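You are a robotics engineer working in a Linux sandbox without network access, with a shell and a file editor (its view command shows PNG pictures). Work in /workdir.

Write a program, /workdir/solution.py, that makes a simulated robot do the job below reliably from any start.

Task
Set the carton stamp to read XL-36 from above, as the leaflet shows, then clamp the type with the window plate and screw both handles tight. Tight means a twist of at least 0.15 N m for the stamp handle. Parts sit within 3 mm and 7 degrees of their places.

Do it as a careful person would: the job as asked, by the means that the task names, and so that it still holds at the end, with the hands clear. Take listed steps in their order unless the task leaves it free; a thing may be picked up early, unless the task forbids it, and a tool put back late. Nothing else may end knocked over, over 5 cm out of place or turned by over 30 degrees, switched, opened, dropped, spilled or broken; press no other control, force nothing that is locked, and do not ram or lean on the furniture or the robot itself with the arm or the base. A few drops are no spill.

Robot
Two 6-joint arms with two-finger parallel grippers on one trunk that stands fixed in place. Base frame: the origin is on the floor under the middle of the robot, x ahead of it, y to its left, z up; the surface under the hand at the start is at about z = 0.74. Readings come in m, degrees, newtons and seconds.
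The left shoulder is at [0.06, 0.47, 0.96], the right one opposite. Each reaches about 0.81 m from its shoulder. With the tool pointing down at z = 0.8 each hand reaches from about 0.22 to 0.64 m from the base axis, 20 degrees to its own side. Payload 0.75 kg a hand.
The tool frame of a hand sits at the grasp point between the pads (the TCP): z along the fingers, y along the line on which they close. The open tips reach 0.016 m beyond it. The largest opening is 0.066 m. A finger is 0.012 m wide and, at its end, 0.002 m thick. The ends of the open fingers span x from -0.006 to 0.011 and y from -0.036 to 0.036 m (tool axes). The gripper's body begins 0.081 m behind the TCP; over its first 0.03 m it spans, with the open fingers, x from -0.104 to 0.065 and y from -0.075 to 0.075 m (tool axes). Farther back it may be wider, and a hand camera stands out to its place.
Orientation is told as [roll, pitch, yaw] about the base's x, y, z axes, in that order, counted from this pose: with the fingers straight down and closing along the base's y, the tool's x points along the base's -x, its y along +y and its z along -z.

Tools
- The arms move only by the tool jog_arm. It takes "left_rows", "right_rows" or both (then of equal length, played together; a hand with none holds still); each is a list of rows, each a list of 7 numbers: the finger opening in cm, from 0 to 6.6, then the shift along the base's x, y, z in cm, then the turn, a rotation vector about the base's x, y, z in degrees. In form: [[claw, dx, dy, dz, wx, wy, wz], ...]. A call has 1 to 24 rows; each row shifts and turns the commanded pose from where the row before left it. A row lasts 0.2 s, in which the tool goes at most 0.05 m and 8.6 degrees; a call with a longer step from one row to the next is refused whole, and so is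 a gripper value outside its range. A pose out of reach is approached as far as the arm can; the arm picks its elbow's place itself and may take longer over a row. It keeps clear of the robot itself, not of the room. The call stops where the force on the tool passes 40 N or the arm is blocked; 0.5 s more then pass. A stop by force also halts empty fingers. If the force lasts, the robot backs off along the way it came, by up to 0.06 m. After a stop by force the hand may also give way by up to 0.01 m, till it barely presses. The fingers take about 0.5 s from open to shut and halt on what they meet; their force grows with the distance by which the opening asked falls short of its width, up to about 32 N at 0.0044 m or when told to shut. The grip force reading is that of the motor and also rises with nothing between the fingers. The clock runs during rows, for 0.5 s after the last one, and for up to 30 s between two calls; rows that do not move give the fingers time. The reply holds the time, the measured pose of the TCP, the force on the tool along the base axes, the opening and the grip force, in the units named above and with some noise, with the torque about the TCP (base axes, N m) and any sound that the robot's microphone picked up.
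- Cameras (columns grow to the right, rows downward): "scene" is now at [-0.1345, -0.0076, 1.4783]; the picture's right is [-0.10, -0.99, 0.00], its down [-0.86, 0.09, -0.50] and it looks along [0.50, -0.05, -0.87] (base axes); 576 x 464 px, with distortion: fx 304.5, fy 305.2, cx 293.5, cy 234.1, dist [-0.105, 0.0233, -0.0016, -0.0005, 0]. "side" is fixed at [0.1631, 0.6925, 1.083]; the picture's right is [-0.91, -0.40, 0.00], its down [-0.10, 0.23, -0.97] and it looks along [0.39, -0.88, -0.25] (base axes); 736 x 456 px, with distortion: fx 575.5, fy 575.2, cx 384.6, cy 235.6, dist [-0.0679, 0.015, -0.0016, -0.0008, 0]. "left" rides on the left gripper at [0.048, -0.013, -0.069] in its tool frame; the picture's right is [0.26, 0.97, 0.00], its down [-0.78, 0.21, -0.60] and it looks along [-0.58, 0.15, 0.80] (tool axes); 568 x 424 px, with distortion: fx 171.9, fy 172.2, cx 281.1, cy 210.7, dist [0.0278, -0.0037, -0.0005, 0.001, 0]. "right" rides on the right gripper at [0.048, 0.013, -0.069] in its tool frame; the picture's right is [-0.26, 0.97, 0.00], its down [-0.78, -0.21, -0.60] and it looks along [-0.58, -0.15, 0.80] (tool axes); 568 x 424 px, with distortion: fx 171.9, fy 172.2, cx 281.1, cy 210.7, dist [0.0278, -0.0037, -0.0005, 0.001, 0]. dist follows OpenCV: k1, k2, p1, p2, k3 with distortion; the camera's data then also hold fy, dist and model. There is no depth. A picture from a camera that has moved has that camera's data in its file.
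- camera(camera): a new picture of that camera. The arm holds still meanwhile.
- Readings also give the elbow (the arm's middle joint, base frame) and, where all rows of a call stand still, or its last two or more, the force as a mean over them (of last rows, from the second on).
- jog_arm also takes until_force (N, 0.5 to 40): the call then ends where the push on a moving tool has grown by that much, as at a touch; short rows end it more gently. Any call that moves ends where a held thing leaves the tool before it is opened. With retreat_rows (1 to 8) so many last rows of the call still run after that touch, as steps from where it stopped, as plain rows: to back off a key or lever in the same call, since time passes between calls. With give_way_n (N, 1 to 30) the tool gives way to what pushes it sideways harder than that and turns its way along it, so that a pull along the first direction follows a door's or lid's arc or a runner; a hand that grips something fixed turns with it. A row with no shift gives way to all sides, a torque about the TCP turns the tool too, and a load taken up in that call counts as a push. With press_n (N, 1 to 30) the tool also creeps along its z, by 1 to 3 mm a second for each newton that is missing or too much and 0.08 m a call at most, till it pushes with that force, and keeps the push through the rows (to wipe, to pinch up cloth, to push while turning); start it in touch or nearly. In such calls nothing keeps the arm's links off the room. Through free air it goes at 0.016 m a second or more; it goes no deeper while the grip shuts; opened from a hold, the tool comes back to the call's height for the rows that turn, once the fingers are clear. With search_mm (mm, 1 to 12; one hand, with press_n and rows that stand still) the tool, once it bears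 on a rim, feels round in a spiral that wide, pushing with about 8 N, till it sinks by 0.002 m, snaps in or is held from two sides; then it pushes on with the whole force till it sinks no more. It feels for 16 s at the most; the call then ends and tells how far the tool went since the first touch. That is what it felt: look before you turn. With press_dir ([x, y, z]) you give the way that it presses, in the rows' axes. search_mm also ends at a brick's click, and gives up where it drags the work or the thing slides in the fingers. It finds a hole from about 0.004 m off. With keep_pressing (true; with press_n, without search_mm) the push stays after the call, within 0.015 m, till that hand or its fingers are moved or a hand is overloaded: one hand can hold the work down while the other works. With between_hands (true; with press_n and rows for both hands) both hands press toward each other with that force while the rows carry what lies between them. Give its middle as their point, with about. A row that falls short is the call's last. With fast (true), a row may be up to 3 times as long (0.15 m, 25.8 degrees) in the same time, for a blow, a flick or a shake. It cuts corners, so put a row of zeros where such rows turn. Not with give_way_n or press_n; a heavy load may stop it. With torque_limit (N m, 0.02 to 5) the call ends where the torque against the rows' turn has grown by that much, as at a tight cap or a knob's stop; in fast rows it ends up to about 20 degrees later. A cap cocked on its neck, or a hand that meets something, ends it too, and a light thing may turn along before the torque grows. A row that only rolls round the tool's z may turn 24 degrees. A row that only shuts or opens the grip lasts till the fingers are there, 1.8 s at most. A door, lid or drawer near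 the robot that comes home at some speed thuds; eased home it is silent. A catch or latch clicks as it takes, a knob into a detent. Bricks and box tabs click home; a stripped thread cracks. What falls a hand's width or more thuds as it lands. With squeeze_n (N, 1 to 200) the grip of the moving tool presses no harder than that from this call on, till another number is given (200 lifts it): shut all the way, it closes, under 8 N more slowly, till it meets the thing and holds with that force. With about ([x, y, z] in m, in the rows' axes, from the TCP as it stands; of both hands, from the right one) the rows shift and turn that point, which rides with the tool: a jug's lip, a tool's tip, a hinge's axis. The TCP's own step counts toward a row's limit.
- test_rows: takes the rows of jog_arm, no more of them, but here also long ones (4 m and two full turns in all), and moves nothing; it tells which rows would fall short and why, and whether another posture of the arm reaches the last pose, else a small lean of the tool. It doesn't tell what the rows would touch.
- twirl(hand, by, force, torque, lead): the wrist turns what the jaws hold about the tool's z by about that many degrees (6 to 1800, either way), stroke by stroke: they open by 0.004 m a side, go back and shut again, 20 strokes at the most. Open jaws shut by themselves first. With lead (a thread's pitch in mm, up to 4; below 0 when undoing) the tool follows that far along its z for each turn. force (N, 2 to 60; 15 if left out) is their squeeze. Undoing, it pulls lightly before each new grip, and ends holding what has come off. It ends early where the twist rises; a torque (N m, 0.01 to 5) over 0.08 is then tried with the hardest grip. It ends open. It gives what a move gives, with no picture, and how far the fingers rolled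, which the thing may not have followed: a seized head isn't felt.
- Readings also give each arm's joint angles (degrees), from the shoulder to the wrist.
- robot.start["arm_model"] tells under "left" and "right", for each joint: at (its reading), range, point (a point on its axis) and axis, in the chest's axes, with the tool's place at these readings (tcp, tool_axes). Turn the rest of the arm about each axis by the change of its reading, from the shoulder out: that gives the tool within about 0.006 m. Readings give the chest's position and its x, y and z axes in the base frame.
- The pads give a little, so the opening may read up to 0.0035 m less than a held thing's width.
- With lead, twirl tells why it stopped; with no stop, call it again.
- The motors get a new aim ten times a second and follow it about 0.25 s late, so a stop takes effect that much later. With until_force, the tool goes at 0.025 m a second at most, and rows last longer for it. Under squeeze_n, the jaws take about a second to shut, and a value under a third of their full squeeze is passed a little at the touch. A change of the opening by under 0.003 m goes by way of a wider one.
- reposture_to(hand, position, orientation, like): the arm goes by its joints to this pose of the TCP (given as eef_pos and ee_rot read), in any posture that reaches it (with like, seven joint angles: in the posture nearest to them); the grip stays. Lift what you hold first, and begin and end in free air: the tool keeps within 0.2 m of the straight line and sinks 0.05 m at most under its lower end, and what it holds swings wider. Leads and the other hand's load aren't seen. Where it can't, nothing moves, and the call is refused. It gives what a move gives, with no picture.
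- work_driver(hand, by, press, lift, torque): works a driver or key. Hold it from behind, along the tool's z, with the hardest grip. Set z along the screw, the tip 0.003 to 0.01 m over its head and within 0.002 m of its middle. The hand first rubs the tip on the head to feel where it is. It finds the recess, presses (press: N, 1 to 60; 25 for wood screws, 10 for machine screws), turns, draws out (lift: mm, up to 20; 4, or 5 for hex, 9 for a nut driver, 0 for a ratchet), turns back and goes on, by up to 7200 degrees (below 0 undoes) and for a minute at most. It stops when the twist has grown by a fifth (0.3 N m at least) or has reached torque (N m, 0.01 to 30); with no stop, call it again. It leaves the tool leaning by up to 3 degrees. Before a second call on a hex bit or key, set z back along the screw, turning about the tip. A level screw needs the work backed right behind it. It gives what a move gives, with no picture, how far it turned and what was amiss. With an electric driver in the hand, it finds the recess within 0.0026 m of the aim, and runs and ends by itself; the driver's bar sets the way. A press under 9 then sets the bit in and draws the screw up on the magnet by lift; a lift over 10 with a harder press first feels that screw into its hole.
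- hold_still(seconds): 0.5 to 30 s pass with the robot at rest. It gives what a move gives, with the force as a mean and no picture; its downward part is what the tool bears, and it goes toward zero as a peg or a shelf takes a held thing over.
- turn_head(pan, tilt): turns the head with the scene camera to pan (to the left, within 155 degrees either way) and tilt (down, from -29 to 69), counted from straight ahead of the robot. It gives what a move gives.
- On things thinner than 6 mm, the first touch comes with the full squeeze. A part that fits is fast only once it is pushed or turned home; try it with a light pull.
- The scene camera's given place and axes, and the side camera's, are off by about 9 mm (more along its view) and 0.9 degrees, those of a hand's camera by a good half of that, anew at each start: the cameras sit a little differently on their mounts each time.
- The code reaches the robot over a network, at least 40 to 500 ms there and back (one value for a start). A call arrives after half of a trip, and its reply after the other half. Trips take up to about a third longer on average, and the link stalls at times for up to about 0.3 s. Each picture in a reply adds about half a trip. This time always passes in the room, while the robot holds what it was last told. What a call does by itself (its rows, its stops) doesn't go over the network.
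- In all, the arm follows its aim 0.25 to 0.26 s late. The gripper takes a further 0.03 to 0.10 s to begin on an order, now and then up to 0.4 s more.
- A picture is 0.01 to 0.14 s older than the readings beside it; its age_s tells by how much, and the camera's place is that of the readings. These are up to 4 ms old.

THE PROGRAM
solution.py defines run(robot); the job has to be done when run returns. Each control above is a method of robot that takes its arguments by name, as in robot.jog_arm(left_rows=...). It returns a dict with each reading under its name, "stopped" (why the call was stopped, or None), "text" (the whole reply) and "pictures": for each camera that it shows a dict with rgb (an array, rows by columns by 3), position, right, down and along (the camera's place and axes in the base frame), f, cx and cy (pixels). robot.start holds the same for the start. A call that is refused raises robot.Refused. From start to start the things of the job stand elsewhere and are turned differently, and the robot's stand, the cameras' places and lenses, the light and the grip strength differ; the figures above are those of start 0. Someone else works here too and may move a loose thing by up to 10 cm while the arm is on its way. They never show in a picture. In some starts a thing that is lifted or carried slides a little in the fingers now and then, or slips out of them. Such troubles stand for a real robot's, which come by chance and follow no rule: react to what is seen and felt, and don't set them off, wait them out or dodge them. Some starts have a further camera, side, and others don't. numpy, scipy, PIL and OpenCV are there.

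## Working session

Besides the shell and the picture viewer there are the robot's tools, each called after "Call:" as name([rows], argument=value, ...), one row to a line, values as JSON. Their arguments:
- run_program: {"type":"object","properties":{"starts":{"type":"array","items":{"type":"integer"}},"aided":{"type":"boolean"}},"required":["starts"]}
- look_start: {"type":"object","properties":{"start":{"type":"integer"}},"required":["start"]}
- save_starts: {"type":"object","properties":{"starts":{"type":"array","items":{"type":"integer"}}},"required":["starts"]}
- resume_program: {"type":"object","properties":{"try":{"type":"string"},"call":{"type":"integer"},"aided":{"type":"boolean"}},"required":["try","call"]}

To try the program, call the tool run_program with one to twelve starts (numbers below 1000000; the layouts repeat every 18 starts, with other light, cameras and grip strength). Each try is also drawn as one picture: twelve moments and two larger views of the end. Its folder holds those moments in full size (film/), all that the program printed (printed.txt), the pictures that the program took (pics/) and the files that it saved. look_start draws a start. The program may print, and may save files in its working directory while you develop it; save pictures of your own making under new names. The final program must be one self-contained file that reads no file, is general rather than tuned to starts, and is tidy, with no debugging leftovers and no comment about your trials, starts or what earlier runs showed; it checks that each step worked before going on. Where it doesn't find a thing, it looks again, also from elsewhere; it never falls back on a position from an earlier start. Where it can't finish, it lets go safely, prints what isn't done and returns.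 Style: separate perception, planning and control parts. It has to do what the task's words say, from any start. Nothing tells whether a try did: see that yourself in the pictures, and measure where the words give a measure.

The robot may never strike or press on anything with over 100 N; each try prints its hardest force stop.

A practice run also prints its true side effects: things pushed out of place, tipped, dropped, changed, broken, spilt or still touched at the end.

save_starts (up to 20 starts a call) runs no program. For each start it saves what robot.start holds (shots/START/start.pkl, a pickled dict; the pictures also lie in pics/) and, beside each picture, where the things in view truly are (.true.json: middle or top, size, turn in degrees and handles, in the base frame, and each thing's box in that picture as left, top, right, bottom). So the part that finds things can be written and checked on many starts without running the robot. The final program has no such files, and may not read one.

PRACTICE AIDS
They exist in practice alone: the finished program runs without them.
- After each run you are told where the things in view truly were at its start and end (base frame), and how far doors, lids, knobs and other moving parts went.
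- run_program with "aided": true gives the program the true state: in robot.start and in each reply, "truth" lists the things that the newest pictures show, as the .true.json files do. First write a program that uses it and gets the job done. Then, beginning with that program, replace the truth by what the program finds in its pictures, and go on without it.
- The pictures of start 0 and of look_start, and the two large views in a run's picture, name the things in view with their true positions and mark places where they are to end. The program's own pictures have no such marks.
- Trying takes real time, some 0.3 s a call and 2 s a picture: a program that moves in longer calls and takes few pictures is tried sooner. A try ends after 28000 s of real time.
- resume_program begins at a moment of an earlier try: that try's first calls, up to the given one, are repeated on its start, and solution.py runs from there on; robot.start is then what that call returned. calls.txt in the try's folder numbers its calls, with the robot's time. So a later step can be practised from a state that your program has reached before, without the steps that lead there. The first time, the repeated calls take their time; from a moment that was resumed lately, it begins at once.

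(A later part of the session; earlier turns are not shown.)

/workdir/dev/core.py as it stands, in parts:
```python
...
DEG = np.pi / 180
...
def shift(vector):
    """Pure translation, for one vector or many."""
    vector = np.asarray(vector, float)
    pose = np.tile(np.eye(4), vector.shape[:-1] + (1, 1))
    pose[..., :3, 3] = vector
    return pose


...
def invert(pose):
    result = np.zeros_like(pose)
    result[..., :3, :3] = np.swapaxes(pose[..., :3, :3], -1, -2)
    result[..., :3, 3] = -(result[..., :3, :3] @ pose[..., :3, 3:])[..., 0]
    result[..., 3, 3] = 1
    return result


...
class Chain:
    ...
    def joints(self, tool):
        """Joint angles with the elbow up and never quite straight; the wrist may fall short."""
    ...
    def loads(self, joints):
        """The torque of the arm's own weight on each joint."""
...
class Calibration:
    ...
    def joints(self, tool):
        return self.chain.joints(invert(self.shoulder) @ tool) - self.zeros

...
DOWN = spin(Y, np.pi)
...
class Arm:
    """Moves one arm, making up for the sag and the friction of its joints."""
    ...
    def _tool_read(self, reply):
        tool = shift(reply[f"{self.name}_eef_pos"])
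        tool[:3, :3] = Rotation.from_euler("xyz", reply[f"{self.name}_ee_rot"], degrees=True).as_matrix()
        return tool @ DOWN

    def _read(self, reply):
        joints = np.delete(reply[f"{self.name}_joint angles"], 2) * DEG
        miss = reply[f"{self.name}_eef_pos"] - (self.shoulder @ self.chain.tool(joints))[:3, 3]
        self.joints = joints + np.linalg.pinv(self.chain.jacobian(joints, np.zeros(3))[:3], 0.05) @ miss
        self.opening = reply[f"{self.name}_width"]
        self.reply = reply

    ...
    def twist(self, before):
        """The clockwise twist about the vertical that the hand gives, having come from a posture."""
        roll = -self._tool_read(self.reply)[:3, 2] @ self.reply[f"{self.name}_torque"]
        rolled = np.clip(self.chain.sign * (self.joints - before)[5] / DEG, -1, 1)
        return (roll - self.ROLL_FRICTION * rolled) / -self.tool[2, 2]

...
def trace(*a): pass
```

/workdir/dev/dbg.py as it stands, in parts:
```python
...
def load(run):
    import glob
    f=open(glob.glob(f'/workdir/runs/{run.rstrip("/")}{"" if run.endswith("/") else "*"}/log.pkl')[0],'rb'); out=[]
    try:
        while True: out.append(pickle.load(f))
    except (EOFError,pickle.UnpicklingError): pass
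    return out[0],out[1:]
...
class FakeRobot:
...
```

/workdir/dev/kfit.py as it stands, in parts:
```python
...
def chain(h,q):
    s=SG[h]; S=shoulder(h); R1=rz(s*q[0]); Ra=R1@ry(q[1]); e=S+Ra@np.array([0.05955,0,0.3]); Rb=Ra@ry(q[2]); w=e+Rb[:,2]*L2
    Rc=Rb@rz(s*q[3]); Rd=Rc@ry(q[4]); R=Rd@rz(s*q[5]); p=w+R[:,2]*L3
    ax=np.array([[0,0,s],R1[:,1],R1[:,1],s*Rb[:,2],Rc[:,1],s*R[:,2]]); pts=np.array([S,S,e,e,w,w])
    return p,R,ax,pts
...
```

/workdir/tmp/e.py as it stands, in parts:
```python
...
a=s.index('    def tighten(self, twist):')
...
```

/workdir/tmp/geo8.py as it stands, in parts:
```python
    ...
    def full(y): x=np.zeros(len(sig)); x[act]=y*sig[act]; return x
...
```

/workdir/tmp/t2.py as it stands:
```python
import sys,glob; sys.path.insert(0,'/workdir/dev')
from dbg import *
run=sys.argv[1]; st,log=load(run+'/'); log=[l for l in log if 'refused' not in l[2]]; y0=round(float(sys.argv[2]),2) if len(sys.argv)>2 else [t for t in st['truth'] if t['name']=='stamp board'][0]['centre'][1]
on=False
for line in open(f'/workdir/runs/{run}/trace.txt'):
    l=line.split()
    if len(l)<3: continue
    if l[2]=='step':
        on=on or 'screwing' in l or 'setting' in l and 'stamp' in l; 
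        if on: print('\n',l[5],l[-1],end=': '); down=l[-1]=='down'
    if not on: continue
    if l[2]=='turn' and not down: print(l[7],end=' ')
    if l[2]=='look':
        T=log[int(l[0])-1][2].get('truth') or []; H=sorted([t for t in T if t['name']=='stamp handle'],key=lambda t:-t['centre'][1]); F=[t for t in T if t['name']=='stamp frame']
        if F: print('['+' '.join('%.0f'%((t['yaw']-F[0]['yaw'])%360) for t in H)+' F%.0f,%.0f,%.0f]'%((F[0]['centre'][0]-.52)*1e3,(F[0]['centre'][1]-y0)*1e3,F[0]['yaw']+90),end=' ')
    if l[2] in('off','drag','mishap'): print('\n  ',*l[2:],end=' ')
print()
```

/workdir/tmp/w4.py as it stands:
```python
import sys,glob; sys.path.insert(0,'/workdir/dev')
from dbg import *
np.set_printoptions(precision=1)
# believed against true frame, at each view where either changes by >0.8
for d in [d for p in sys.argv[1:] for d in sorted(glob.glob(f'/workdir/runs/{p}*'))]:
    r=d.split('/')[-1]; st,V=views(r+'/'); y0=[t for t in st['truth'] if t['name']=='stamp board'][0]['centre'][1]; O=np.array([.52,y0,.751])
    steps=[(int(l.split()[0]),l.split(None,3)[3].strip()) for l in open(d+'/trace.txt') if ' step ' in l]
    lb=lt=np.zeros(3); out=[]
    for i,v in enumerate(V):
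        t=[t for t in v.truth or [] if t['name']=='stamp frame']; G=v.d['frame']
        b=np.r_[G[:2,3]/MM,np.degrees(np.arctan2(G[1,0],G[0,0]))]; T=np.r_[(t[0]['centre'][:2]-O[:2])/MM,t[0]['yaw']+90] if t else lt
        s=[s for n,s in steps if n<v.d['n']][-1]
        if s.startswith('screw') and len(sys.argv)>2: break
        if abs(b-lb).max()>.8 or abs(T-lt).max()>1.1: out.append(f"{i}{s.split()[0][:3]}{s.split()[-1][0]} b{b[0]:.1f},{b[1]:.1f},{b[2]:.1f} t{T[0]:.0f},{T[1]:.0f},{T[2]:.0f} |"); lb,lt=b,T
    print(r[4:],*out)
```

```bash
cd /workdir; cat > tmp/f20.py <<'E'
import glob,sys,re
for d in sorted(sum([glob.glob(f'/workdir/runs/{p}*') for p in sys.argv[1:]],[])):
    step=''; out=[]
    if '418' in d: continue
    for line in open(d+'/trace.txt'):
        l=line.split()
        if len(l)<3: continue
        if l[2]=='step':
            step=l[3][:3]+l[-1][:1]
            if l[3]=='screwing': break
        if l[2]=='frame':
            s,m=map(float,l[3].split('/')); S,M=map(float,l[4].split('/')); E=M/max(S,.01)
            if M>40+.37*E and M-m>20+.05*E: out.append(f'{l[0]}{step} {l[3]}>{l[4]}'+''.join(l[5:]).replace('[',' [')+' |' if 0 else f'{l[0]}{step} {l[3]}>{l[4]} '+' '.join(l[5:])+' |')
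    if out: print(d[-8:],*out)
E
python tmp/f20.py 033 034 | cut -c1-600; python tmp/w4.py 034_start417;  python tmp/w4.py 034_start418; python tmp/w4.py 034_start413
```

```text
start402 271fith 0.35/165>0.47/225 [0.6 0.5 0.4] | 276fith 0.36/166>0.47/223 [0.3 0.5 0.1] | 290fith 0.45/365>0.53/435 [-0.1 0.7 -0.3] |
start404 143set- 0.09/30>0.81/248 [-0.9 -3.7 0.3] | 208set6 0.32/48>0.69/101 [ 1.3 -0. 0.6] | 300fith 0.45/304>0.53/359 [-0.2 -0.1 0.6] |
start406 337fith 0.80/331>0.90/375 [ 0.5 1.1 -0.1] |
start407 264fith 0.38/247>0.65/429 [-0.9 0.3 0.3] | 268fith 0.36/252>0.73/512 [-0.8 0.4 0.1] |
start410 239layp 0.37/47>0.95/123 [-0. 1.2 0. ] | 246layp 0.30/32>0.96/106 [-0. 1.1 0. ] | 252layp 0.37/50>0.92/128 [-0.1 1.1 0. ] |
start415 251fith 0.32/256>0.53/424 [-1.1 0.6 0.4] | 284fith 0.30/253>0.48/410 [-0.8 1.2 0.3] | 286fith 0.26/221>0.49/419 [-0.8 1.2 0.4] | 289fith 0.23/193>0.52/432 [-1. 1.3 0.6] | 294fith 0.28/231>0.55/457 [-1.2 0.9 0.4] |
start416 200layp 0.40/113>0.56/160 [0.2 1.2 0.1] |
start417 192fith 0.42/131>0.66/202 [0.6 1.9 0. ] |
start420 255fith 0.43/215>0.59/295 [0.2 0.7 0.4] | 281fith 0.44/339>0.58/444 [-0. 0.8 0.6] |
start423 215layp 0.44/114>0.73/182 [ 0.6 1.9 -0.1] |
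start417 71scrd b0.3,1.2,0.5 t1,1,0 | 88scrt b1.2,1.8,0.7 t2,2,0 |
start418 50fith b0.0,0.0,0.0 t-2,2,-2 | 78fith b-1.9,2.1,-2.4 t-1,2,-2 | 81fith b-0.8,2.3,-1.8 t-1,2,-2 | 83fith b-1.8,1.9,-1.9 t-1,2,-2 | 119scrs b-2.4,1.6,-2.7 t-1,2,-3 | 121scrt b-3.7,1.6,-3.2 t-2,1,-3 | 123scrt b-2.2,1.2,-3.5 t-1,1,-3 |
start413 98scrd b0.6,0.2,-0.2 t2,0,0 | 104scrt b-0.8,0.5,-1.3 t1,0,-1 |
```

```bash
cd /workdir; for s in 419 416 421 413; do python tmp/t2.py 034_start$s | grep "tight" | sed 's/ 0\./ ./g; s/-0\./-./g' | cut -c1-330; done; cat > tmp/f21.py <<'E'
import glob,sys
R=[]
for d in sorted(sum([glob.glob(f'/workdir/runs/{p}*') for p in sys.argv[1:]],[])):
    L=[l.split() for l in open(d+'/trace.txt')]; L=[l for l in L if len(l)>2]; held=None
    for i,l in enumerate(L):
        if l[2]=='held': held=l[3]
        if l[2]=='foot' and held=='handle':
            n=L[i+1]; R.append((float(l[3]),('ok' if L[i+2][2]!='mishap' else 'BAD') if n[2:4]==['handle','down'] else 'on'))
for k in('ok','BAD','on'): print(k,sorted(f for f,r in R if r==k and (f>-4 or k!='ok')),sum(r==k for f,r in R))
E
python tmp/f21.py 029 030 032 033 034 | cut -c1-700; grep -A14 "step laying" runs/034_start413/trace.txt | cut -c1-130;  grep -A12 "689 turn" runs/034_start413/trace.txt | cut -c1-130
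```

```text
 left tight: [34 87 F2,0,-1] .06 -.02 -.01 .12 -.04 .02 .20 .07 .26 .22 [285 88 F3,0,-2] .15 .03 .15 .09 .24 -.03 .04 .15 
 right tight: [247 87 F3,0,-2] .40 
 left tight: [217 161 F0,2,-1] .05 -.08 -.04 -.10 -.09 .04 -.03 -.03 -.04 [97 162 F0,2,-1] -.07 -.03 -.01 -.08 -.13 .02 .06 -.02 .14 [338 162 F0,2,-1] .07 .10 .04 .15 .20 .07 .08 .15 .25 -.07 .16 .17 .24 
 right tight: [287 162 F0,2,-1] .33 .32 
 left tight: [135 79 F-1,0,0] -.01 -.03 -.20 -.11 -.03 .01 .03 [44 79 F-1,1,0] -.14 -.18 -.17 -.13 -.09 .05 .01 [311 79 F0,1,0] -.05 .04 .15 .06 .06 .04 .27 .28 .14 .09 [282 79 F0,1,0] .30 .23 .10 -.01 .04 .23 
 right tight: [282 79 F0,1,0] .30 .24 .21 .24 .41 
 left tight: [4 105 F1,0,-1] -.03 -.02 .00 -.14 -.17 -.11 -.05 [275 106 F1,0,-1] -.22 -.03 -.07 -.14 .02 -.04 [202 106 F0,0,-1] .00 .01 .02 .10 -.02 .31 [153 106 F0,0,-1] -.15 .32 .26 
 right tight: [153 106 F0,0,-1] .58 
ok [-3.9, -3.8, -3.8, -3.8, -3.7, -3.6, -3.6, -3.6, -3.6, -3.5, -3.4, -3.2, -3.1, -3.1, -3.0, -2.9, -2.7, -2.4, -2.4, -2.3] 98
BAD [-7.7, -2.3, -2.2] 3
on [-2.2, -2.1, -2.1, -2.0, -2.0, -1.9, -1.9, -1.8, -1.8, -1.7, -1.7, -1.7, -1.6, -1.6, -1.5, -1.3, -1.3, -1.2, -1.2, -1.2, -1.2, -1.1, -1.1, -1.1, -1.0, -0.8, -0.8, -0.7, -0.5, -0.5, -0.5, -0.5, -0.4, -0.4, -0.4, -0.4, -0.4, -0.3, -0.3, -0.3, -0.2, -0.2, -0.2, -0.1, 0.0, 0.1, 0.1, 0.1, 0.2, 0.2, 0.2, 0.3, 0.4, 0.6, 0.9, 1.5, 2.6, 2.8, 3.7, 3.9] 60
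 226   478 step laying the window plate
 228   481 look 49 r True [ 0.3 -0.1 -0.  -0.   0.  -0. ]
 228   481 move plate right True [120.  -70.3  12.7] True [ 0.  0. 35.]
 231   493 look 50 r True [-0.  -0.3 -0.2  0.1  0.  -0. ]
 236   502 at grasp [ 3.   1.2  4.8 -0.2  0.1 -0.2]
 236   502 mishap something keeps the fingers from the plate
 238   506 move plate right True [120.2 -70.4  12.8] True [ 0.  0. 35.]
 241   514 look 51 r True [-0.2 -0.5 -0.1  0.  -0.1 -0.1]
 244   521 at grasp [ 1.   0.1  0.6 -0.  -0.2  0.3]
 245   522 gripped 36.8 37.8
 248   527 look 52 r True [-0.3 -0.2 -0.3 -0.  -0.1  0.1]
 248   527 held plate 0.86/307 0.86/307 [-0.4  0.2  0.1  0.1  0.2  0.2] False
 250   530 look 53 r True [-0.3 -0.3 -0.2 -0.  -0.1  0.1]
 250   530 held plate 0.87/315 0.87/315 [-0.8 -0.3  1.2  0.3 -1.3  0.3] False
 254   536 aligned [ 0.1  0.6 -1.   0.6 -0.4  0.1]
 338   689 turn 90.0 z 42.75 twist 0.01 30.4 [ 2.3  0.4 -2.  -0.6  0.4  0.9]
 341   694 frame 0.78/328 0.77/325 [0.  0.1 0.1]
 341   694 look 73 r True [-0.2  0.1  0.1 -0.   0.1 -0.1]
 346   702 mishap something keeps the fingers from a handle
 352   716 frame 0.76/638 0.80/671 [ 0.6 -0.3  0.2]
 352   716 look 74 l True [-0.5  0.2 -0.3  0.   0.  -0.1]
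 359   731 turn 90.0 z 42.50 twist -0.04 30.4 [ 0.4 -1.1  1.9 -0.5 -0.3  0.1]
 362   736 frame 0.76/684 0.77/692 [ 0.1 -0.1 -0.1]
 362   736 look 75 l True [-0.5 -0.1 -0.2  0.  -0.1 -0.1]
 365   744 turn 90.0 z 42.25 twist 0.00 30.4 [ 0.4 -1.9 -0.3 -0.4 -0.2 -0. ]
 368   750 frame 0.75/675 0.76/678 [ 0.1 -0.1 -0.1]
 368   750 look 76 l True [-0.6  0.2 -0.2  0.  -0.1 -0.1]
 370   756 turn 90.0 z 42.00 twist -0.02 30.4 [ 0.4 -2.1  0.4 -0.9 -0.2 -0.2]
```

```bash
cd /workdir; cat > tmp/t6.py <<'E'
import sys,glob; sys.path.insert(0,'/workdir/dev')
from dbg import *
# true total rotation of each handle against the frame, unwrapped with the commanded angles
for d in [d for p in sys.argv[1:] for d in sorted(glob.glob(f'/workdir/runs/{p}*'))]:
    run=d.split('/')[-1]; st,log=load(run+'/'); log=[l for l in log if 'refused' not in l[2]]
    side=None; cmd={'left':0,'right':0}; tot={'left':0,'right':0}; last={}; rd={'left':[],'right':[]}; grip=0; marks=[]
    def see(T):
        F=[t for t in T if t['name']=='window plate']; H=[t for t in T if t['name']=='stamp handle']
        if not F: return
        for h in H:
            s='left' if h['centre'][1]>F[0]['centre'][1] else 'right'; a=-(h['yaw']-F[0]['yaw'])
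            if s in last: tot[s]+=cmd[s]*.9+(a-last[s]-cmd[s]*.9+180)%360-180
            last[s]=a; cmd[s]=0
    for line in open(d+'/trace.txt'):
        l=line.split()
        if len(l)<3: continue
        if l[2]=='step' and l[3]=='screwing': side=l[5]; grade=l[-1]
        if not side: continue
        if l[2]=='turn':
            cmd[side]+=float(l[3])
            if grade!='down': rd[side].append(float(l[7])); grip=max(grip,log[int(l[0])-1][2]['left_finger_force'],log[int(l[0])-1][2]['right_finger_force'])
        if l[2]=='look': see(log[int(l[0])-1][2].get('truth') or [])
    print(run[4:],'L %.0f R %.0f(+%.0f cmd) sum %.0f'%(tot['left'],tot['right'],cmd['right'],tot['left']+tot['right']),'peak L %.2f R %.2f'%(max(rd['left']),max(rd['right'])),'free L %.2f R %.2f'%(np.median(rd['left'][:8]),np.median(rd['right'][:8])),'grip %.0f'%grip)
E
python tmp/t6.py 033 034
```

```text
start400 L 2212 R 2296(+35 cmd) sum 4508 peak L 0.38 R 0.39 free L -0.09 R -0.11 grip 34
start401 L 2258 R 2307(+28 cmd) sum 4565 peak L 0.40 R 0.53 free L -0.15 R -0.17 grip 34
start402 L 2171 R 2304(+14 cmd) sum 4475 peak L 0.43 R 0.49 free L -0.10 R -0.11 grip 34
start403 L 2230 R 2273(+14 cmd) sum 4503 peak L 0.36 R 0.50 free L -0.12 R -0.01 grip 34
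start404 L 2195 R 2314(+14 cmd) sum 4509 peak L 0.47 R 0.52 free L -0.09 R -0.16 grip 34
start405 L 2185 R 2312(+35 cmd) sum 4497 peak L 0.46 R 0.41 free L -0.07 R -0.13 grip 34
start406 L 2181 R 2299(+77 cmd) sum 4480 peak L 0.27 R 0.31 free L -0.09 R -0.15 grip 23
start407 L 2228 R 2310(+21 cmd) sum 4538 peak L 0.48 R 0.42 free L -0.14 R -0.06 grip 34
start408 L 2266 R 2300(+28 cmd) sum 4566 peak L 0.52 R 0.42 free L 0.01 R -0.20 grip 30
start409 L 2296 R 2257(+28 cmd) sum 4553 peak L 0.33 R 0.40 free L -0.11 R -0.01 grip 28
start410 L 2178 R 2297(+14 cmd) sum 4475 peak L 0.45 R 0.48 free L -0.09 R -0.12 grip 34
start411 L 2196 R 2305(+14 cmd) sum 4501 peak L 0.48 R 0.38 free L -0.10 R -0.11 grip 34
start412 L 2307 R 2284(+14 cmd) sum 4591 peak L 0.36 R 0.57 free L -0.12 R -0.10 grip 33
start413 L 2261 R 2278(+7 cmd) sum 4539 peak L 0.32 R 0.58 free L -0.08 R -0.04 grip 34
start414 L 2240 R 2301(+28 cmd) sum 4541 peak L 0.43 R 0.40 free L -0.18 R -0.06 grip 33
start415 L 2288 R 2266(+14 cmd) sum 4554 peak L 0.37 R 0.34 free L -0.15 R -0.03 grip 30
start416 L 2267 R 2272(+14 cmd) sum 4539 peak L 0.25 R 0.33 free L -0.04 R 0.00 grip 23
start417 L 2267 R 2276(+14 cmd) sum 4543 peak L 0.29 R 0.48 free L -0.08 R -0.05 grip 33
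start418 L 2245 R 2312(+7 cmd) sum 4557 peak L 0.39 R 0.56 free L -0.07 R -0.13 grip 33
start419 L 2262 R 2279(+7 cmd) sum 4541 peak L 0.26 R 0.40 free L 0.04 R -0.13 grip 33
start420 L 2189 R 2319(+7 cmd) sum 4508 peak L 0.40 R 0.55 free L -0.10 R -0.12 grip 34
start421 L 2209 R 2355(+35 cmd) sum 4564 peak L 0.30 R 0.41 free L -0.03 R 0.01 grip 22
start422 L 2180 R 2303(+28 cmd) sum 4483 peak L 0.41 R 0.36 free L -0.08 R -0.11 grip 34
start423 L 2242 R 2291(+28 cmd) sum 4533 peak L 0.44 R 0.41 free L -0.09 R -0.12 grip 30
```

```bash
cd /workdir; cat > tmp/t7.py <<'E'
import sys,glob; sys.path.insert(0,'/workdir/dev')
from dbg import *
run=sys.argv[1]; st,log=load(run+'/'); log=[l for l in log if 'refused' not in l[2]]; on=False
for line in open(f'/workdir/runs/{run}/trace.txt'):
    l=line.split()
    if len(l)<3: continue
    if l[2]=='step': on=l[-1] in('snug','tight'); print(*l[3:]) if on else 0
    if on and l[2] in('turn','look'):
        r=log[int(l[0])-1][2]; T=r.get('truth') or []
        H=sorted([t for t in T if t['name']=='stamp handle'],key=lambda t:-t['centre'][1]); F=[t for t in T if t['name']=='window plate']
        print(l[0],*l[2:4],l[7] if l[2]=='turn' else '',[(h['yaw'],h['centre'][2]) for h in H],[(f['yaw'],f.get('tilt')) for f in F],' '.join(l[9:]) if l[2]=='turn' else '')
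print(T[0])
E
python tmp/t7.py 034_start419 | tail -32 | cut -c1-200
```

```text
507 turn 14.0 -0.17 [(-57.0, 0.813), (66.0, 0.812)] [(-91.0, 0)] [ 1.3 0.2 0.6 0.3 -0.3 -0.3]
508 turn 14.0 -0.08 [(-57.0, 0.813), (53.0, 0.812)] [(-91.0, 0)] [ 1.4 -0. 0.4 0.3 -0.5 0.3]
509 turn 14.0 -0.09 [(-57.0, 0.813), (39.0, 0.812)] [(-91.0, 0)] [ 1.9 0. 0.7 0.1 -0.4 0.3]
510 turn 14.0 0.02 [(-57.0, 0.813), (26.0, 0.812)] [(-91.0, 0)] [ 1.5 -0.2 0.9 -0. -0.2 0.9]
511 turn 14.0 0.04 [(-57.0, 0.813), (12.0, 0.812)] [(-91.0, 0)] [ 1.7 -0.4 0.5 -0.1 -0.2 1.1]
512 turn 14.0 0.06 [(-57.0, 0.813), (0.0, 0.812)] [(-91.0, 0)] [ 2.2 -1. 0.6 -0.1 -0.3 0.8]
513 turn 14.0 0.31 [(-57.0, 0.813), (-4.0, 0.812)] [(-91.0, 0)] [ 3.4 -1.6 0.6 -0.5 -0.3 1.8]
screwing the left handle tight
519 look 106  [(-57.0, 0.813), (-4.0, 0.812)] [(-91.0, 0)] 
523 turn 7.0 0.06 [(-62.0, 0.813), (-4.0, 0.812)] [(-91.0, 0)] [ 0.4 0.4 -0.8 -0.3 0.2 1. ]
524 turn 14.0 -0.02 [(-77.0, 0.813), (-4.0, 0.812)] [(-91.0, 0)] [ 0.5 0.5 -0.9 -0.3 0. 0.5]
525 turn 14.0 -0.01 [(-90.0, 0.812), (-4.0, 0.812)] [(-91.0, 0)] [ 0.9 0.5 -0.7 -0.4 0. 1. ]
526 turn 14.0 0.12 [(-105.0, 0.812), (-4.0, 0.812)] [(-91.0, 0)] [ 1.2 0.6 -0.8 -0.5 0.1 0.8]
527 turn 14.0 -0.04 [(-119.0, 0.812), (-4.0, 0.812)] [(-91.0, 0)] [ 1.7 0.6 -0.7 -0.4 0.2 0.9]
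528 turn 14.0 0.02 [(-133.0, 0.812), (-4.0, 0.812)] [(-92.0, 0)] [ 1.8 0.6 -0.5 -0.4 0.3 0.9]
529 turn 14.0 0.20 [(-146.0, 0.812), (-4.0, 0.812)] [(-92.0, 0)] [ 1.8 0.7 -0.4 -0.5 0.3 1.2]
530 turn 7.0 0.07 [(-153.0, 0.812), (-4.0, 0.812)] [(-92.0, 0)] [ 2. 0.6 -0.7 -0.2 0.4 1.3]
531 turn 7.0 0.26 [(-160.0, 0.812), (-4.0, 0.812)] [(-92.0, 0)] [ 2.1 0.6 -0.7 -0.2 0.5 1.1]
532 turn 7.0 0.22 [(-167.0, 0.812), (-4.0, 0.812)] [(-92.0, 0)] [ 1.9 0.5 -0.6 0.1 0.5 1. ]
535 look 107  [(-167.0, 0.812), (-4.0, 0.812)] [(-92.0, 0)] 
537 turn 7.0 0.15 [(-174.0, 0.812), (-5.0, 0.812)] [(-92.0, 0)] [ 0.1 -0.2 1.5 -0.5 -0.3 0.8]
538 turn 7.0 0.03 [(179.0, 0.812), (-5.0, 0.812)] [(-92.0, 0)] [ 0.2 -0.3 1.4 -0.6 -0.3 0.9]
539 turn 7.0 0.15 [(172.0, 0.812), (-5.0, 0.812)] [(-92.0, 0)] [ 0.4 -0.6 1.4 -0.7 -0.2 0.8]
540 turn 7.0 0.09 [(166.0, 0.812), (-5.0, 0.812)] [(-92.0, 0)] [ 0.4 -0.3 1.4 -0.8 -0.2 0.7]
541 turn 7.0 0.24 [(161.0, 0.812), (-5.0, 0.812)] [(-92.0, 0)] [ 0.8 -0.5 1.2 -0.9 -0.1 1.3]
542 turn 7.0 -0.03 [(160.0, 0.812), (-5.0, 0.812)] [(-92.0, 0)] [ 1.4 -1.2 1.7 -0.6 -0.4 0.1]
543 turn 7.0 0.04 [(160.0, 0.812), (-5.0, 0.812)] [(-92.0, 0)] [ 0.8 -0.5 1.4 -0.7 -0.1 0.6]
544 turn 7.0 0.15 [(155.0, 0.812), (-5.0, 0.812)] [(-92.0, 0)] [ 1. -1. 1.3 -0.9 0.1 1.5]
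screwing the right handle tight
550 look 108  [(155.0, 0.812), (-5.0, 0.812)] [(-92.0, 0)] 
554 turn 7.0 0.40 [(155.0, 0.812), (-5.0, 0.812)] [(-92.0, 0)] [-0.7 0.7 0.1 0.2 -0.9 2.2]
{'name': 'letter x type', 'centre': [0.525, 0.016, 0.767], 'size': [0.022, 0.032, 0.032], 'yaw': 88.0, 'tilt': 0, 'foot_top_z': [0.751, 0.783]}
```

```bash
cd /workdir; sed -n '/^class Chain/,/^class /p' src/a_base.py src/b_models.py | head -90; grep -n "class Recorder" -A28 -r dev/*.py build.py | head -50
```

```text
class Chain:
    """One arm's nominal kinematics, from its shoulder to the tool."""

    UPPER = np.array([0.05955, 0, 0.3])
    FOREARM, WRIST = 0.3, 0.19974
    LEAST_BEND = 11.5 * DEG
    MASSES = [(1, 0.79, (0.043, 0, 0.216)), (2, 0.32, (0, 0, 0.105)), (3, 0.41, (0, 0, 0.252)),
              (4, 0.115, (0, 0, 0.047)), (5, 0.42, (-0.034, 0, 0.095)), (5, 0.17, (0, 0, 0.15))]

    def __init__(self, sign):
        self.sign = sign
        self.axes = [sign * Z, Y, Y, sign * Z, Y, sign * Z]
        self.links = shift([0 * Z, 0 * Z, self.UPPER, 0 * Z, self.FOREARM * Z, 0 * Z])

    def frames(self, joints):
        """The frame of each joint and, last, that of the tool."""
        frames, frame = [], np.eye(4)
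        for link, axis, angle in zip(self.links, self.axes, np.moveaxis(joints, -1, 0)):
            frame = frame @ link @ spin(axis, angle)
            frames.append(frame)
        return frames + [frame @ shift(self.WRIST * Z)]

    def tool(self, joints):
        return self.frames(joints)[-1]

    def joints(self, tool):
        """Joint angles with the elbow up and never quite straight; the wrist may fall short."""
        wrist = tool[..., :3, 3] - self.WRIST * tool[..., :3, 2]
        upper, crook = np.linalg.norm(self.UPPER), np.arctan2(self.UPPER[0], self.UPPER[2])
        cosine = ((wrist ** 2).sum(-1) - upper ** 2 - self.FOREARM ** 2) / (2 * upper * self.FOREARM)
        bend = np.arccos(np.clip(cosine, -1, np.cos(self.LEAST_BEND)))
        waist = np.arctan2(wrist[..., 1], wrist[..., 0])
        lean = (np.arctan2(np.hypot(wrist[..., 0], wrist[..., 1]), wrist[..., 2])
                - np.arctan2(self.FOREARM * np.sin(bend), upper + self.FOREARM * np.cos(bend)))
        rest = spin(Y, -lean - bend) @ spin(Z, -waist) @ tool
        return np.stack([self.sign * waist, lean - crook, bend + crook,
                         self.sign * np.arctan2(rest[..., 1, 2], rest[..., 0, 2]),
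                         np.arccos(np.clip(rest[..., 2, 2], -1, 1)),
                         self.sign * np.arctan2(rest[..., 2, 1], -rest[..., 2, 0])], -1)

    def jacobian(self, joints, point, base=np.eye(4)):
        """How each joint shifts a point of the tool and turns the tool."""
        frames = base @ np.array(self.frames(joints))
        axes = np.array([frame[:3, :3] @ axis for frame, axis in zip(frames, self.axes)])
        return np.c_[np.cross(axes, carry(frames[-1], point) - frames[:6, :3, 3]), axes].T

    def loads(self, joints):
        """The torque of the arm's own weight on each joint."""
        frames = self.frames(joints)
        torques = np.zeros(np.shape(joints))
        for link, mass, centre in self.MASSES:
            place = frames[link][..., :3, :3] @ np.array(centre) + frames[link][..., :3, 3]
            for joint in range(link + 1):
                axis = frames[joint][..., :3, :3] @ self.axes[joint]
                lever = place - frames[joint][..., :3, 3]
                torques[..., joint] -= 9.81 * mass * (axis[..., 0] * lever[..., 1]
                                                      - axis[..., 1] * lever[..., 0])
        return torques


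class Outline:
dev/rec.py:2:class Recorder:
dev/rec.py-3-    def __init__(s,robot):
dev/rec.py-4-        s._r=robot; s.start=robot.start; s.Refused=robot.Refused; s.f=open('log.pkl','wb'); _pickle.dump(robot.start,s.f); s.n=0; s.truth={}; s.last=robot.start; s._t(robot.start)
dev/rec.py-5-    def _t(s,r):
dev/rec.py-6-        if r.get('truth'): s.truth=r['truth']
dev/rec.py-7-    def __getattr__(s,name):
dev/rec.py-8-        def call(**k):
dev/rec.py-9-            try: r=getattr(s._r,name)(**k)
dev/rec.py-10-            except s._r.Refused as e:
dev/rec.py-11-                _pickle.dump((name,k,{'refused':str(e)}),s.f); s.f.flush(); raise
dev/rec.py-12-            s.n+=1; _pickle.dump((name,k,r),s.f); s.f.flush(); s._t(r)
dev/rec.py-13-            if 'time' in r: s.last=r
dev/rec.py-14-            return r
dev/rec.py-15-        return call
```

```bash
cd /workdir; cat > tmp/t8.py <<'E'
import sys,glob; sys.path.insert(0,'/workdir/dev')
from dbg import *
# per screwing step: joint lags behind the command, torque reading, true advance of the handle
OUT=[]
for d in [d for p in sys.argv[1:] for d in sorted(glob.glob(f'/workdir/runs/{p}*'))]:
    run=d.split('/')[-1]; st,log=load(run+'/'); log=[l for l in log if 'refused' not in l[2]]
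    arms={n:Arm(FakeRobot(st),n) for n in('left','right')}; cmd={}; info={}; yaw={}
    for i,(n,k,r) in enumerate(log):
        if n=='reposture_to':
            T=shift(k['position']); T[:3,:3]=Rotation.from_euler('xyz',k['orientation'],degrees=True).as_matrix(); cmd[k['hand']]=T@DOWN
        if n=='jog_arm':
            h='left' if 'left_rows' in k else 'right'; a=arms[h]
            for row in k[h+'_rows']:
                T=cmd[h].copy(); T[:3,3]+=np.array(row[1:4])/100; T[:3,:3]=Rotation.from_rotvec(row[4:],degrees=True).as_matrix()@T[:3,:3]; cmd[h]=T
            a._read(r)
            if r['stopped']: cmd[h]=a._tool_read(r)
            qc=a.chain.joints(invert(a.shoulder)@cmd[h]); tool=a._tool_read(r)
            info[i+1]=dict(hand=h,lag=(qc-a.joints+np.pi)%(2*np.pi)-np.pi,q=a.joints,load=a.chain.loads(a.joints),tool=tool,torque=np.array(r[h+'_torque']),force=np.array(r[h+'_ft_force']),grip=r[h+'_finger_force'],sign=a.chain.sign,width=r[h+'_width'])
    def angles(T):
        F=[t for t in T or [] if t['name']=='window plate']
        return {('left' if h['centre'][1]>F[0]['centre'][1] else 'right'):(-(h['yaw']-F[0]['yaw']),F[0]['yaw']) for h in T if h['name']=='stamp handle'} if F else {}
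    side=None; stroke=0
    for line in open(d+'/trace.txt'):
        l=line.split()
        if len(l)<3: continue
        if l[2]=='step' and l[3]=='screwing': side=l[5]; grade=l[-1]
        if side and l[2]=='look': stroke+=1
        if side and l[2]=='turn':
            n=int(l[0]); A=angles(log[n-1][2].get('truth')); B=angles(log[n-2][2].get('truth'))
            adv=(A[side][0]-B[side][0]+180)%360-180 if side in A and side in B else np.nan
            OUT.append(dict(info[n],before=info.get(n-1),before2=info.get(n-2),run=run,n=n,side=side,grade=grade,by=float(l[3]),reading=float(l[7]),adv=adv,stroke=stroke,frame=A[side][1] if side in A else np.nan))
pickle.dump(OUT,open('/workdir/tmp/twist.pkl','wb')); print(len(OUT))
E
python tmp/t8.py 033 034; cat > tmp/t9.py <<'E'
import sys,glob; sys.path.insert(0,'/workdir/dev')
from dbg import *
D=pickle.load(open('/workdir/tmp/twist.pkl','rb'))
for o in D:
    if o['run'].endswith(sys.argv[1]) and o['grade']!='down': print(o['n'],o['hand'][0],o['side'][0],o['grade'],o['stroke'],'%2.0f %3.0f %5.2f'%(o['by'],o['adv'],o['reading']),'lag6 %5.2f'%(o['lag'][5]*o['sign']/DEG),'load6 %.2f'%(o['load'][5]*o['sign']),o['lag']/DEG,'q6 %.0f q5 %.0f'%(o['q'][5]/DEG,o['q'][4]/DEG))
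E
python tmp/t9.py 419
```

```text
1817
488 r r snug 33  7   7 -0.16 lag6 -0.35 load6 -0.01 [ 0.2  -1.49 -0.53  0.07  0.22 -0.35] q6 -92 q5 69
489 r r snug 33 14  13 -0.13 lag6 -0.07 load6 -0.01 [ 0.19 -1.71  0.24  0.05 -0.61 -0.07] q6 -81 q5 59
490 r r snug 33 14  15 -0.13 lag6 -0.06 load6 -0.02 [ 0.23 -1.52 -0.09 -0.13 -0.34 -0.06] q6 -67 q5 50
491 r r snug 33 14  13 -0.15 lag6  0.17 load6 -0.02 [ 0.23 -1.56  0.01 -0.17 -0.55  0.17] q6 -51 q5 42
492 r r snug 33 14  14 -0.21 lag6 -0.11 load6 -0.02 [ 0.21 -1.46 -0.11 -0.16 -0.37 -0.11] q6 -31 q5 36
493 r r snug 33 14  13 -0.09 lag6  0.73 load6 -0.01 [ 0.31 -1.5  -0.09 -0.54 -0.3   0.73] q6 -8 q5 34
494 r r snug 33 14  14 -0.08 lag6  0.48 load6 -0.01 [ 0.26 -0.35 -0.59 -0.38 -0.02  0.48] q6 15 q5 36
495 r r snug 33 14  14 -0.01 lag6  0.64 load6 -0.01 [ 0.23 -0.38 -0.51 -0.38 -0.11  0.64] q6 36 q5 41
496 r r snug 33 14  14 -0.11 lag6  0.36 load6 -0.01 [ 0.18 -0.34 -0.66 -0.19  0.08  0.36] q6 53 q5 48
497 r r snug 33 14  14 -0.08 lag6  0.31 load6 -0.00 [ 0.13 -0.31 -0.77 -0.14  0.13  0.31] q6 67 q5 57
498 r r snug 33 14  14 -0.02 lag6  0.34 load6 -0.00 [ 0.15 -0.42 -0.58 -0.04 -0.02  0.34] q6 79 q5 67
499 r r snug 33  8   8 -0.05 lag6  0.26 load6 -0.00 [ 0.18 -0.81  0.18 -0.15 -0.61  0.26] q6 85 q5 74
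504 r r snug 34 14  15 -0.08 lag6  0.03 load6 -0.01 [ 0.13 -1.81  0.19 -0.09 -0.27  0.03] q6 -87 q5 64
505 r r snug 34 14  14 -0.14 lag6 -0.31 load6 -0.02 [ 0.02 -1.66  0.16  0.03 -0.2  -0.31] q6 -74 q5 54
506 r r snug 34 14  13 -0.04 lag6 -0.26 load6 -0.02 [ 0.03 -1.69  0.26  0.09 -0.28 -0.26] q6 -59 q5 45
507 r r snug 34 14  14 -0.17 lag6 -0.17 load6 -0.02 [ 0.07 -1.6   0.09 -0.07 -0.1  -0.17] q6 -41 q5 38
508 r r snug 34 14  13 -0.08 lag6  0.69 load6 -0.02 [ 0.15 -1.59  0.03 -0.3  -0.05  0.69] q6 -20 q5 34
509 r r snug 34 14  14 -0.09 lag6  0.53 load6 -0.01 [ 0.16 -0.57 -0.2  -0.14 -0.04  0.53] q6 4 q5 34
510 r r snug 34 14  13  0.02 lag6  1.51 load6 -0.01 [ 0.26 -0.52 -0.18 -0.68 -0.16  1.51] q6 25 q5 38
511 r r snug 34 14  14  0.04 lag6  1.35 load6 -0.01 [ 0.23 -0.48 -0.38 -0.37  0.16  1.35] q6 44 q5 44
512 r r snug 34 14  12  0.06 lag6  0.82 load6 -0.01 [ 0.24 -0.43 -0.53 -0.06  0.32  0.82] q6 60 q5 52
513 r r snug 34 14   4  0.31 lag6  1.86 load6 -0.00 [ 0.31 -0.37 -0.73  0.1   0.65  1.86] q6 72 q5 61
523 l l tight 35  7   4  0.06 lag6  0.41 load6 0.00 [-0.08 -2.12  0.15 -0.49 -0.93 -0.41] q6 78 q5 59
524 l l tight 35 14  15 -0.02 lag6  0.38 load6 0.00 [-0.07 -1.65 -0.61 -0.12 -0.27 -0.38] q6 66 q5 45
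525 l l tight 35 14  13 -0.01 lag6  1.26 load6 0.00 [-0.15 -1.72 -0.42  0.39 -0.61 -1.26] q6 49 q5 35
526 l l tight 35 14  15  0.12 lag6  0.84 load6 0.00 [-0.05 -1.64 -0.56  0.21 -0.33 -0.84] q6 21 q5 29
527 l l tight 35 14  14 -0.04 lag6  0.97 load6 -0.00 [-0.03 -0.58 -0.87  0.3  -0.19 -0.97] q6 -12 q5 29
528 l l tight 35 14  13  0.02 lag6  0.73 load6 -0.00 [ 0.   -0.54 -0.98  0.08 -0.   -0.73] q6 -39 q5 35
529 l l tight 35 14  13  0.20 lag6  0.73 load6 -0.00 [ 0.01 -0.43 -1.27 -0.08  0.4  -0.73] q6 -58 q5 45
530 l l tight 35  7   7  0.07 lag6  1.05 load6 -0.00 [-0.02 -0.53 -1.05  0.24  0.27 -1.05] q6 -64 q5 51
531 l l tight 35  7   7  0.26 lag6  0.92 load6 -0.01 [ 0.05 -0.68 -0.81  0.11  0.01 -0.92] q6 -70 q5 58
532 l l tight 35  7   7  0.22 lag6  1.12 load6 -0.01 [-0.02 -0.81 -0.47  0.22 -0.21 -1.12] q6 -74 q5 65
537 l l tight 36  7   6  0.15 lag6  1.00 load6 -0.00 [-0.06 -1.63 -0.33 -0.02 -0.25 -1.  ] q6 78 q5 58
538 l l tight 36  7   7  0.03 lag6  1.22 load6 -0.00 [-0.08 -1.55 -0.4   0.15 -0.2  -1.22] q6 73 q5 51
539 l l tight 36  7   7  0.15 lag6  1.09 load6 -0.00 [-0.03 -1.46 -0.43  0.07 -0.08 -1.09] q6 66 q5 45
540 l l tight 36  7   6  0.09 lag6  0.98 load6 -0.00 [ 0.01 -1.35 -0.62  0.07  0.11 -0.98] q6 58 q5 40
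541 l l tight 36  7   5  0.24 lag6  1.78 load6 -0.00 [-0.05 -1.52 -0.29  0.32 -0.24 -1.78] q6 48 q5 35
542 l l tight 36  7   1 -0.03 lag6  0.21 load6 0.00 [ 0.06 -1.46 -0.43  0.05  0.31 -0.21] q6 34 q5 31
543 l l tight 36  7   0  0.04 lag6  0.74 load6 -0.00 [ 0.03 -1.4  -0.52  0.03  0.1  -0.74] q6 20 q5 28
544 l l tight 36  7   5  0.15 lag6  2.19 load6 -0.00 [-0.09 -1.51 -0.28  0.66 -0.08 -2.19] q6 5 q5 28
554 r r tight 37  7   0  0.40 lag6  2.19 load6 -0.02 [-0.07 -1.96 -0.07  0.44 -0.27  2.19] q6 -94 q5 70
```

```bash
cd /workdir; cat > tmp/t10.py <<'E'
import sys,glob; sys.path.insert(0,'/workdir/dev')
from dbg import *
D=[o for o in pickle.load(open('/workdir/tmp/twist.pkl','rb')) if o['grade']!='down']
for o in D:
    s=o['sign']; o['l6']=o['lag'][5]*s/DEG; o['l4']=o['lag'][3]*s/DEG; o['roll']=o['l6']+np.cos(o['q'][4])*o['l4']; o['tq']=-o['tool'][:3,2]@o['torque']; o['cos']=-o['tool'][2,2]
    o['tz']=o['torque'][2]
# steps from the end of each tighten call
for i,o in enumerate(D):
    o['left']=sum(1 for p in D[i+1:i+60] if (p['run'],p['side'],p['grade'])==(o['run'],o['side'],o['grade']))
free=[o for o in D if o['adv']>=o['by']-1.5 and o['left']>=8 and o['by']>10]
for k in('reading','tq','tz','l6','roll'):
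    v=np.array([o[k] for o in free]); print(k,len(v),'mean %.2f sd %.2f'%(v.mean(),v.std()),np.percentile(v,[0,1,99,100]))
hot=[o for o in D if o['adv']<o['by']-4]
for k in('l6','roll'):
    A=np.array([[o[k],1] for o in hot]); b=np.array([o['tq'] for o in hot]); c=np.linalg.lstsq(A,b,rcond=None)[0]; print(k,len(b),c,'res %.3f'%(A@c-b).std())
im=np.full((700,1000,3),255,np.uint8)
for o in D:
    col=(200,0,0) if o in free else (0,0,220) if o['adv']<o['by']-4 else (0,160,0) if 0 else (160,160,160)
    cv2.circle(im,(int(250+150*o['roll']),int(450-600*o['tq'])),3,col,-1)
for x in range(-1,5): cv2.line(im,(250+150*x,0),(250+150*x,700),(0,0,0) if x==0 else (220,220,220),1)
for y in range(-3,8): cv2.line(im,(0,450-60*y),(1000,450-60*y),(0,0,0) if y==0 else (220,220,220),1)
cv2.imwrite('/workdir/tmp/a.png',im)
E
sed -i 's/if o in free else/if id(o) in F else/; s/^im=np.full/F={id(o) for o in free}\nim=np.full/' tmp/t10.py; python tmp/t10.py
```

```text
reading 499 mean -0.08 sd 0.08 [-0.31 -0.24  0.1   0.2 ]
tq 499 mean -0.02 sd 0.07 [-0.2  -0.15  0.13  0.21]
tz 499 mean 0.10 sd 0.10 [-0.14 -0.11  0.33  0.38]
l6 499 mean 0.19 sd 0.36 [-0.79 -0.66  1.03  1.63]
roll 499 mean 0.08 sd 0.31 [-0.88 -0.58  0.79  0.94]
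l6 201 [ 0.15 -0.01] res 0.054
roll 201 [ 0.15 -0.01] res 0.046
```

View /workdir/tmp/a.png

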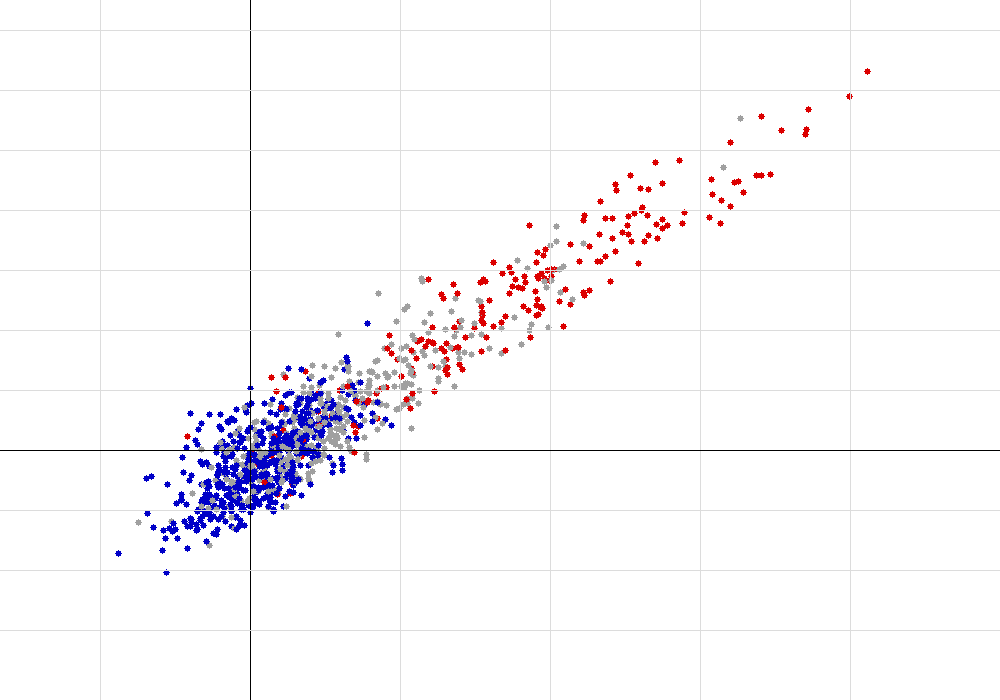

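```bash
cd /workdir; cat > tmp/t11.py <<'E'
import sys,glob,itertools; sys.path.insert(0,'/workdir/dev')
from dbg import *
D=[o for o in pickle.load(open('/workdir/tmp/twist.pkl','rb')) if o['grade']!='down']
for o in D:
    s=o['sign']; o['roll']=(o['lag'][5]+np.cos(o['q'][4])*o['lag'][3])*s/DEG; o['tw']=o['roll']*.15/-o['tool'][2,2]
for (run,side),G in itertools.groupby(D,key=lambda o:(o['run'],o['side'])):
    G=list(G)
    if G[-1]['grade']=='snug' and len(sys.argv)<2: continue
    first=next((i for i,o in enumerate(G) if o['tw']>.13),len(G)); G=G[max(first-1,0):]; out=[]; st=G[0]['stroke']; f=G[0]['frame']
    for o in G:
        if o['stroke']!=st: out.append('|'); st=o['stroke']
        out.append('%d'%round(100*o['tw'])+('s' if o['adv']<o['by']*.35 else 'p' if o['adv']<o['by']*.72 else '')+('F' if abs(o['frame']-f)>1.5 else '')); f=o['frame']
    print(run[-3:],side[0],'g%.0f'%max(o['grip'] for o in G),*out)
E
python tmp/t11.py
```

```text
400 l g34 5 32s | 23s 6s 36s 43s
400 r g33 40s 19s 26s 53s 40s
401 l g34 11 16 37p | 26sF 24sF | 41s 49s
401 r g33 41s 12s 40s 59s
402 l g33 10 38p | 32s 16s 29s 49s
402 r g33 52s 44s
403 l g33 11 | 36p | 9s 35s 37s 22s 3s 24s 34s 29s -8s 20s 40s
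403 r g33 49p 38s
404 l g34 10 44s | 58s 52sF
404 r g33 37s 61s
405 l g33 2 25 33s | 45s 23s 24s 55s
405 r g34 43s 29s 17s 48s 51s
406 l g22 11 22p | 32s 21s 6s 23s 33s 21s 5s 13s 32s 25s 10s 7s 32s 28s
406 r g22 32s 30s 18s 1s 18s 33s 30s 20s 14s 37s 35s
407 l g33 6 37s | 33s 49s
407 r g33 20s 53s 53s
408 l g29 9 14 16 23 | 29p 50s
408 r g29 44s 15s 43s 54s
409 l g27 11 18 21 | 25p 37p 17s 6s 28s 32 36p 30p 25s | 13s 14s 40s
409 r g27 30s 16s 30s 48s
410 l g34 11 30s | 44s 33s 8s 28s 45s
410 r g33 48s 52p
411 l g33 7 35s | 47s 31s 2s 25s 45s
411 r g33 45s 47s
412 l g33 11 15 13 19 24 27 36 40p
412 r g33 39s 65s
413 l g34 8 | 17 11 9 26p 4s 36s | 5s 31s 43s
413 r g33 62s
414 l g33 5 17 28s 24s 50s
414 r g33 41s 25s 34s 51s
415 l g29 10p 19p 16 18 15p 22 25 31 36 38
415 r g30 33s 36s
416 l g23 8 21 | 18 15 13 17 21 25 23 33p 24s 13s 24s 35s 29s
416 r g22 41s 42s
417 l g33 6 | 13 11 13 10 0 7 8 9 15 | 6 15 25 38s 25s 3s 17s 45s 29s
417 r g33 24s 56s
418 l g32 8 13 8 13 18 18 42p
418 r g32 56s
419 l g32 9 17 12 13 12 14 16 15 18 | 19 21 19 17 28p 3s 13s 29p
419 r g32 38s
420 l g33 9 34s
420 r g33 60s
421 l g22 11p 14 27p 21s 3s 15s 33s 29s 18s 4s | 36s 37s 25s 9s 20s 37s
421 r g21 39s 29s 21s 25s 52s
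422 l g33 0 28s 3s 24s 40s
422 r g33 40s 20s 28s 52s
423 l g29 13 18 | 16 18 48s
423 r g30 36s 12s 28s 56s
```

```bash
cd /workdir; cat > tmp/t12.py <<'E'
import sys,glob,itertools; sys.path.insert(0,'/workdir/dev')
from dbg import *
D=[o for o in pickle.load(open('/workdir/tmp/twist.pkl','rb')) if o['grade']!='down']
TR={}
for o in D:
    if o['run'] not in TR: TR[o['run']]={int(l.split()[0]):np.array(l[l.index('[')+1:l.index(']')].split(),float) for l in open(f"/workdir/runs/{o['run']}/trace.txt") if ' turn ' in l}
    g=TR[o['run']][o['n']]; s=o['sign']; c=-o['tool'][2,2]; o['g']=g
    o['tw']=(o['lag'][5]+np.cos(o['q'][4])*o['lag'][3])*s/DEG*.15/c
    L=o['lag']+Arm.SAG*o['load']; o['tws']=(L[5]+np.cos(o['q'][4])*L[3])*s/DEG*.15/c
    o['tw2']=-g[3:]@o['tool'][:3,2]*.15/c; o['tw3']=g[5]*.15/c/c; o['tq']=-o['tool'][:3,2]@o['torque']/c
for i,o in enumerate(D):
    o['left']=sum(1 for p in D[i+1:i+60] if (p['run'],p['side'],p['grade'])==(o['run'],o['side'],o['grade']))
free=[o for o in D if o['adv']>=o['by']-1.5 and o['left']>=8 and o['by']>10]
hot=[o for o in D if o['adv']<o['by']-4]
for k in('tq','tw','tws','tw2','tw3'):
    v=np.array([o[k] for o in free]); h=np.array([[o[k],o['tq']] for o in hot]); print(k,len(v),'mean %.3f sd %.3f'%(v.mean(),v.std()),np.percentile(v,[0,1,99,100]),'hot mean %.2f'%h[:,0].mean(),'vs tq %.3f'%np.diff(h).std())
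# what explains the free scatter
A=np.array([np.r_[o['g'][:3]@o['tool'][:3,:3],o['g'][3:]@o['tool'][:3,:2],1] for o in free]); b=np.array([o['tws'] for o in free]); c=np.linalg.lstsq(A,b,rcond=None)[0]; print(c*100,(A@c-b).std())
E
python tmp/t12.py
```

```text
tq 499 mean -0.022 sd 0.076 [-0.25 -0.18  0.15  0.25] hot mean 0.28 vs tq 0.000
tw 499 mean 0.013 sd 0.053 [-0.14 -0.1   0.13  0.17] hot mean 0.30 vs tq 0.054
tws 499 mean 0.013 sd 0.055 [-0.16 -0.12  0.14  0.17] hot mean 0.29 vs tq 0.053
tw2 499 mean 0.007 sd 0.057 [-0.18 -0.12  0.17  0.22] hot mean 0.30 vs tq 0.058
tw3 499 mean 0.010 sd 0.067 [-0.2  -0.14  0.18  0.26] hot mean 0.30 vs tq 0.066
[ -1.49   0.31   0.1  -13.08   3.18   1.23] 0.048649728060446
```

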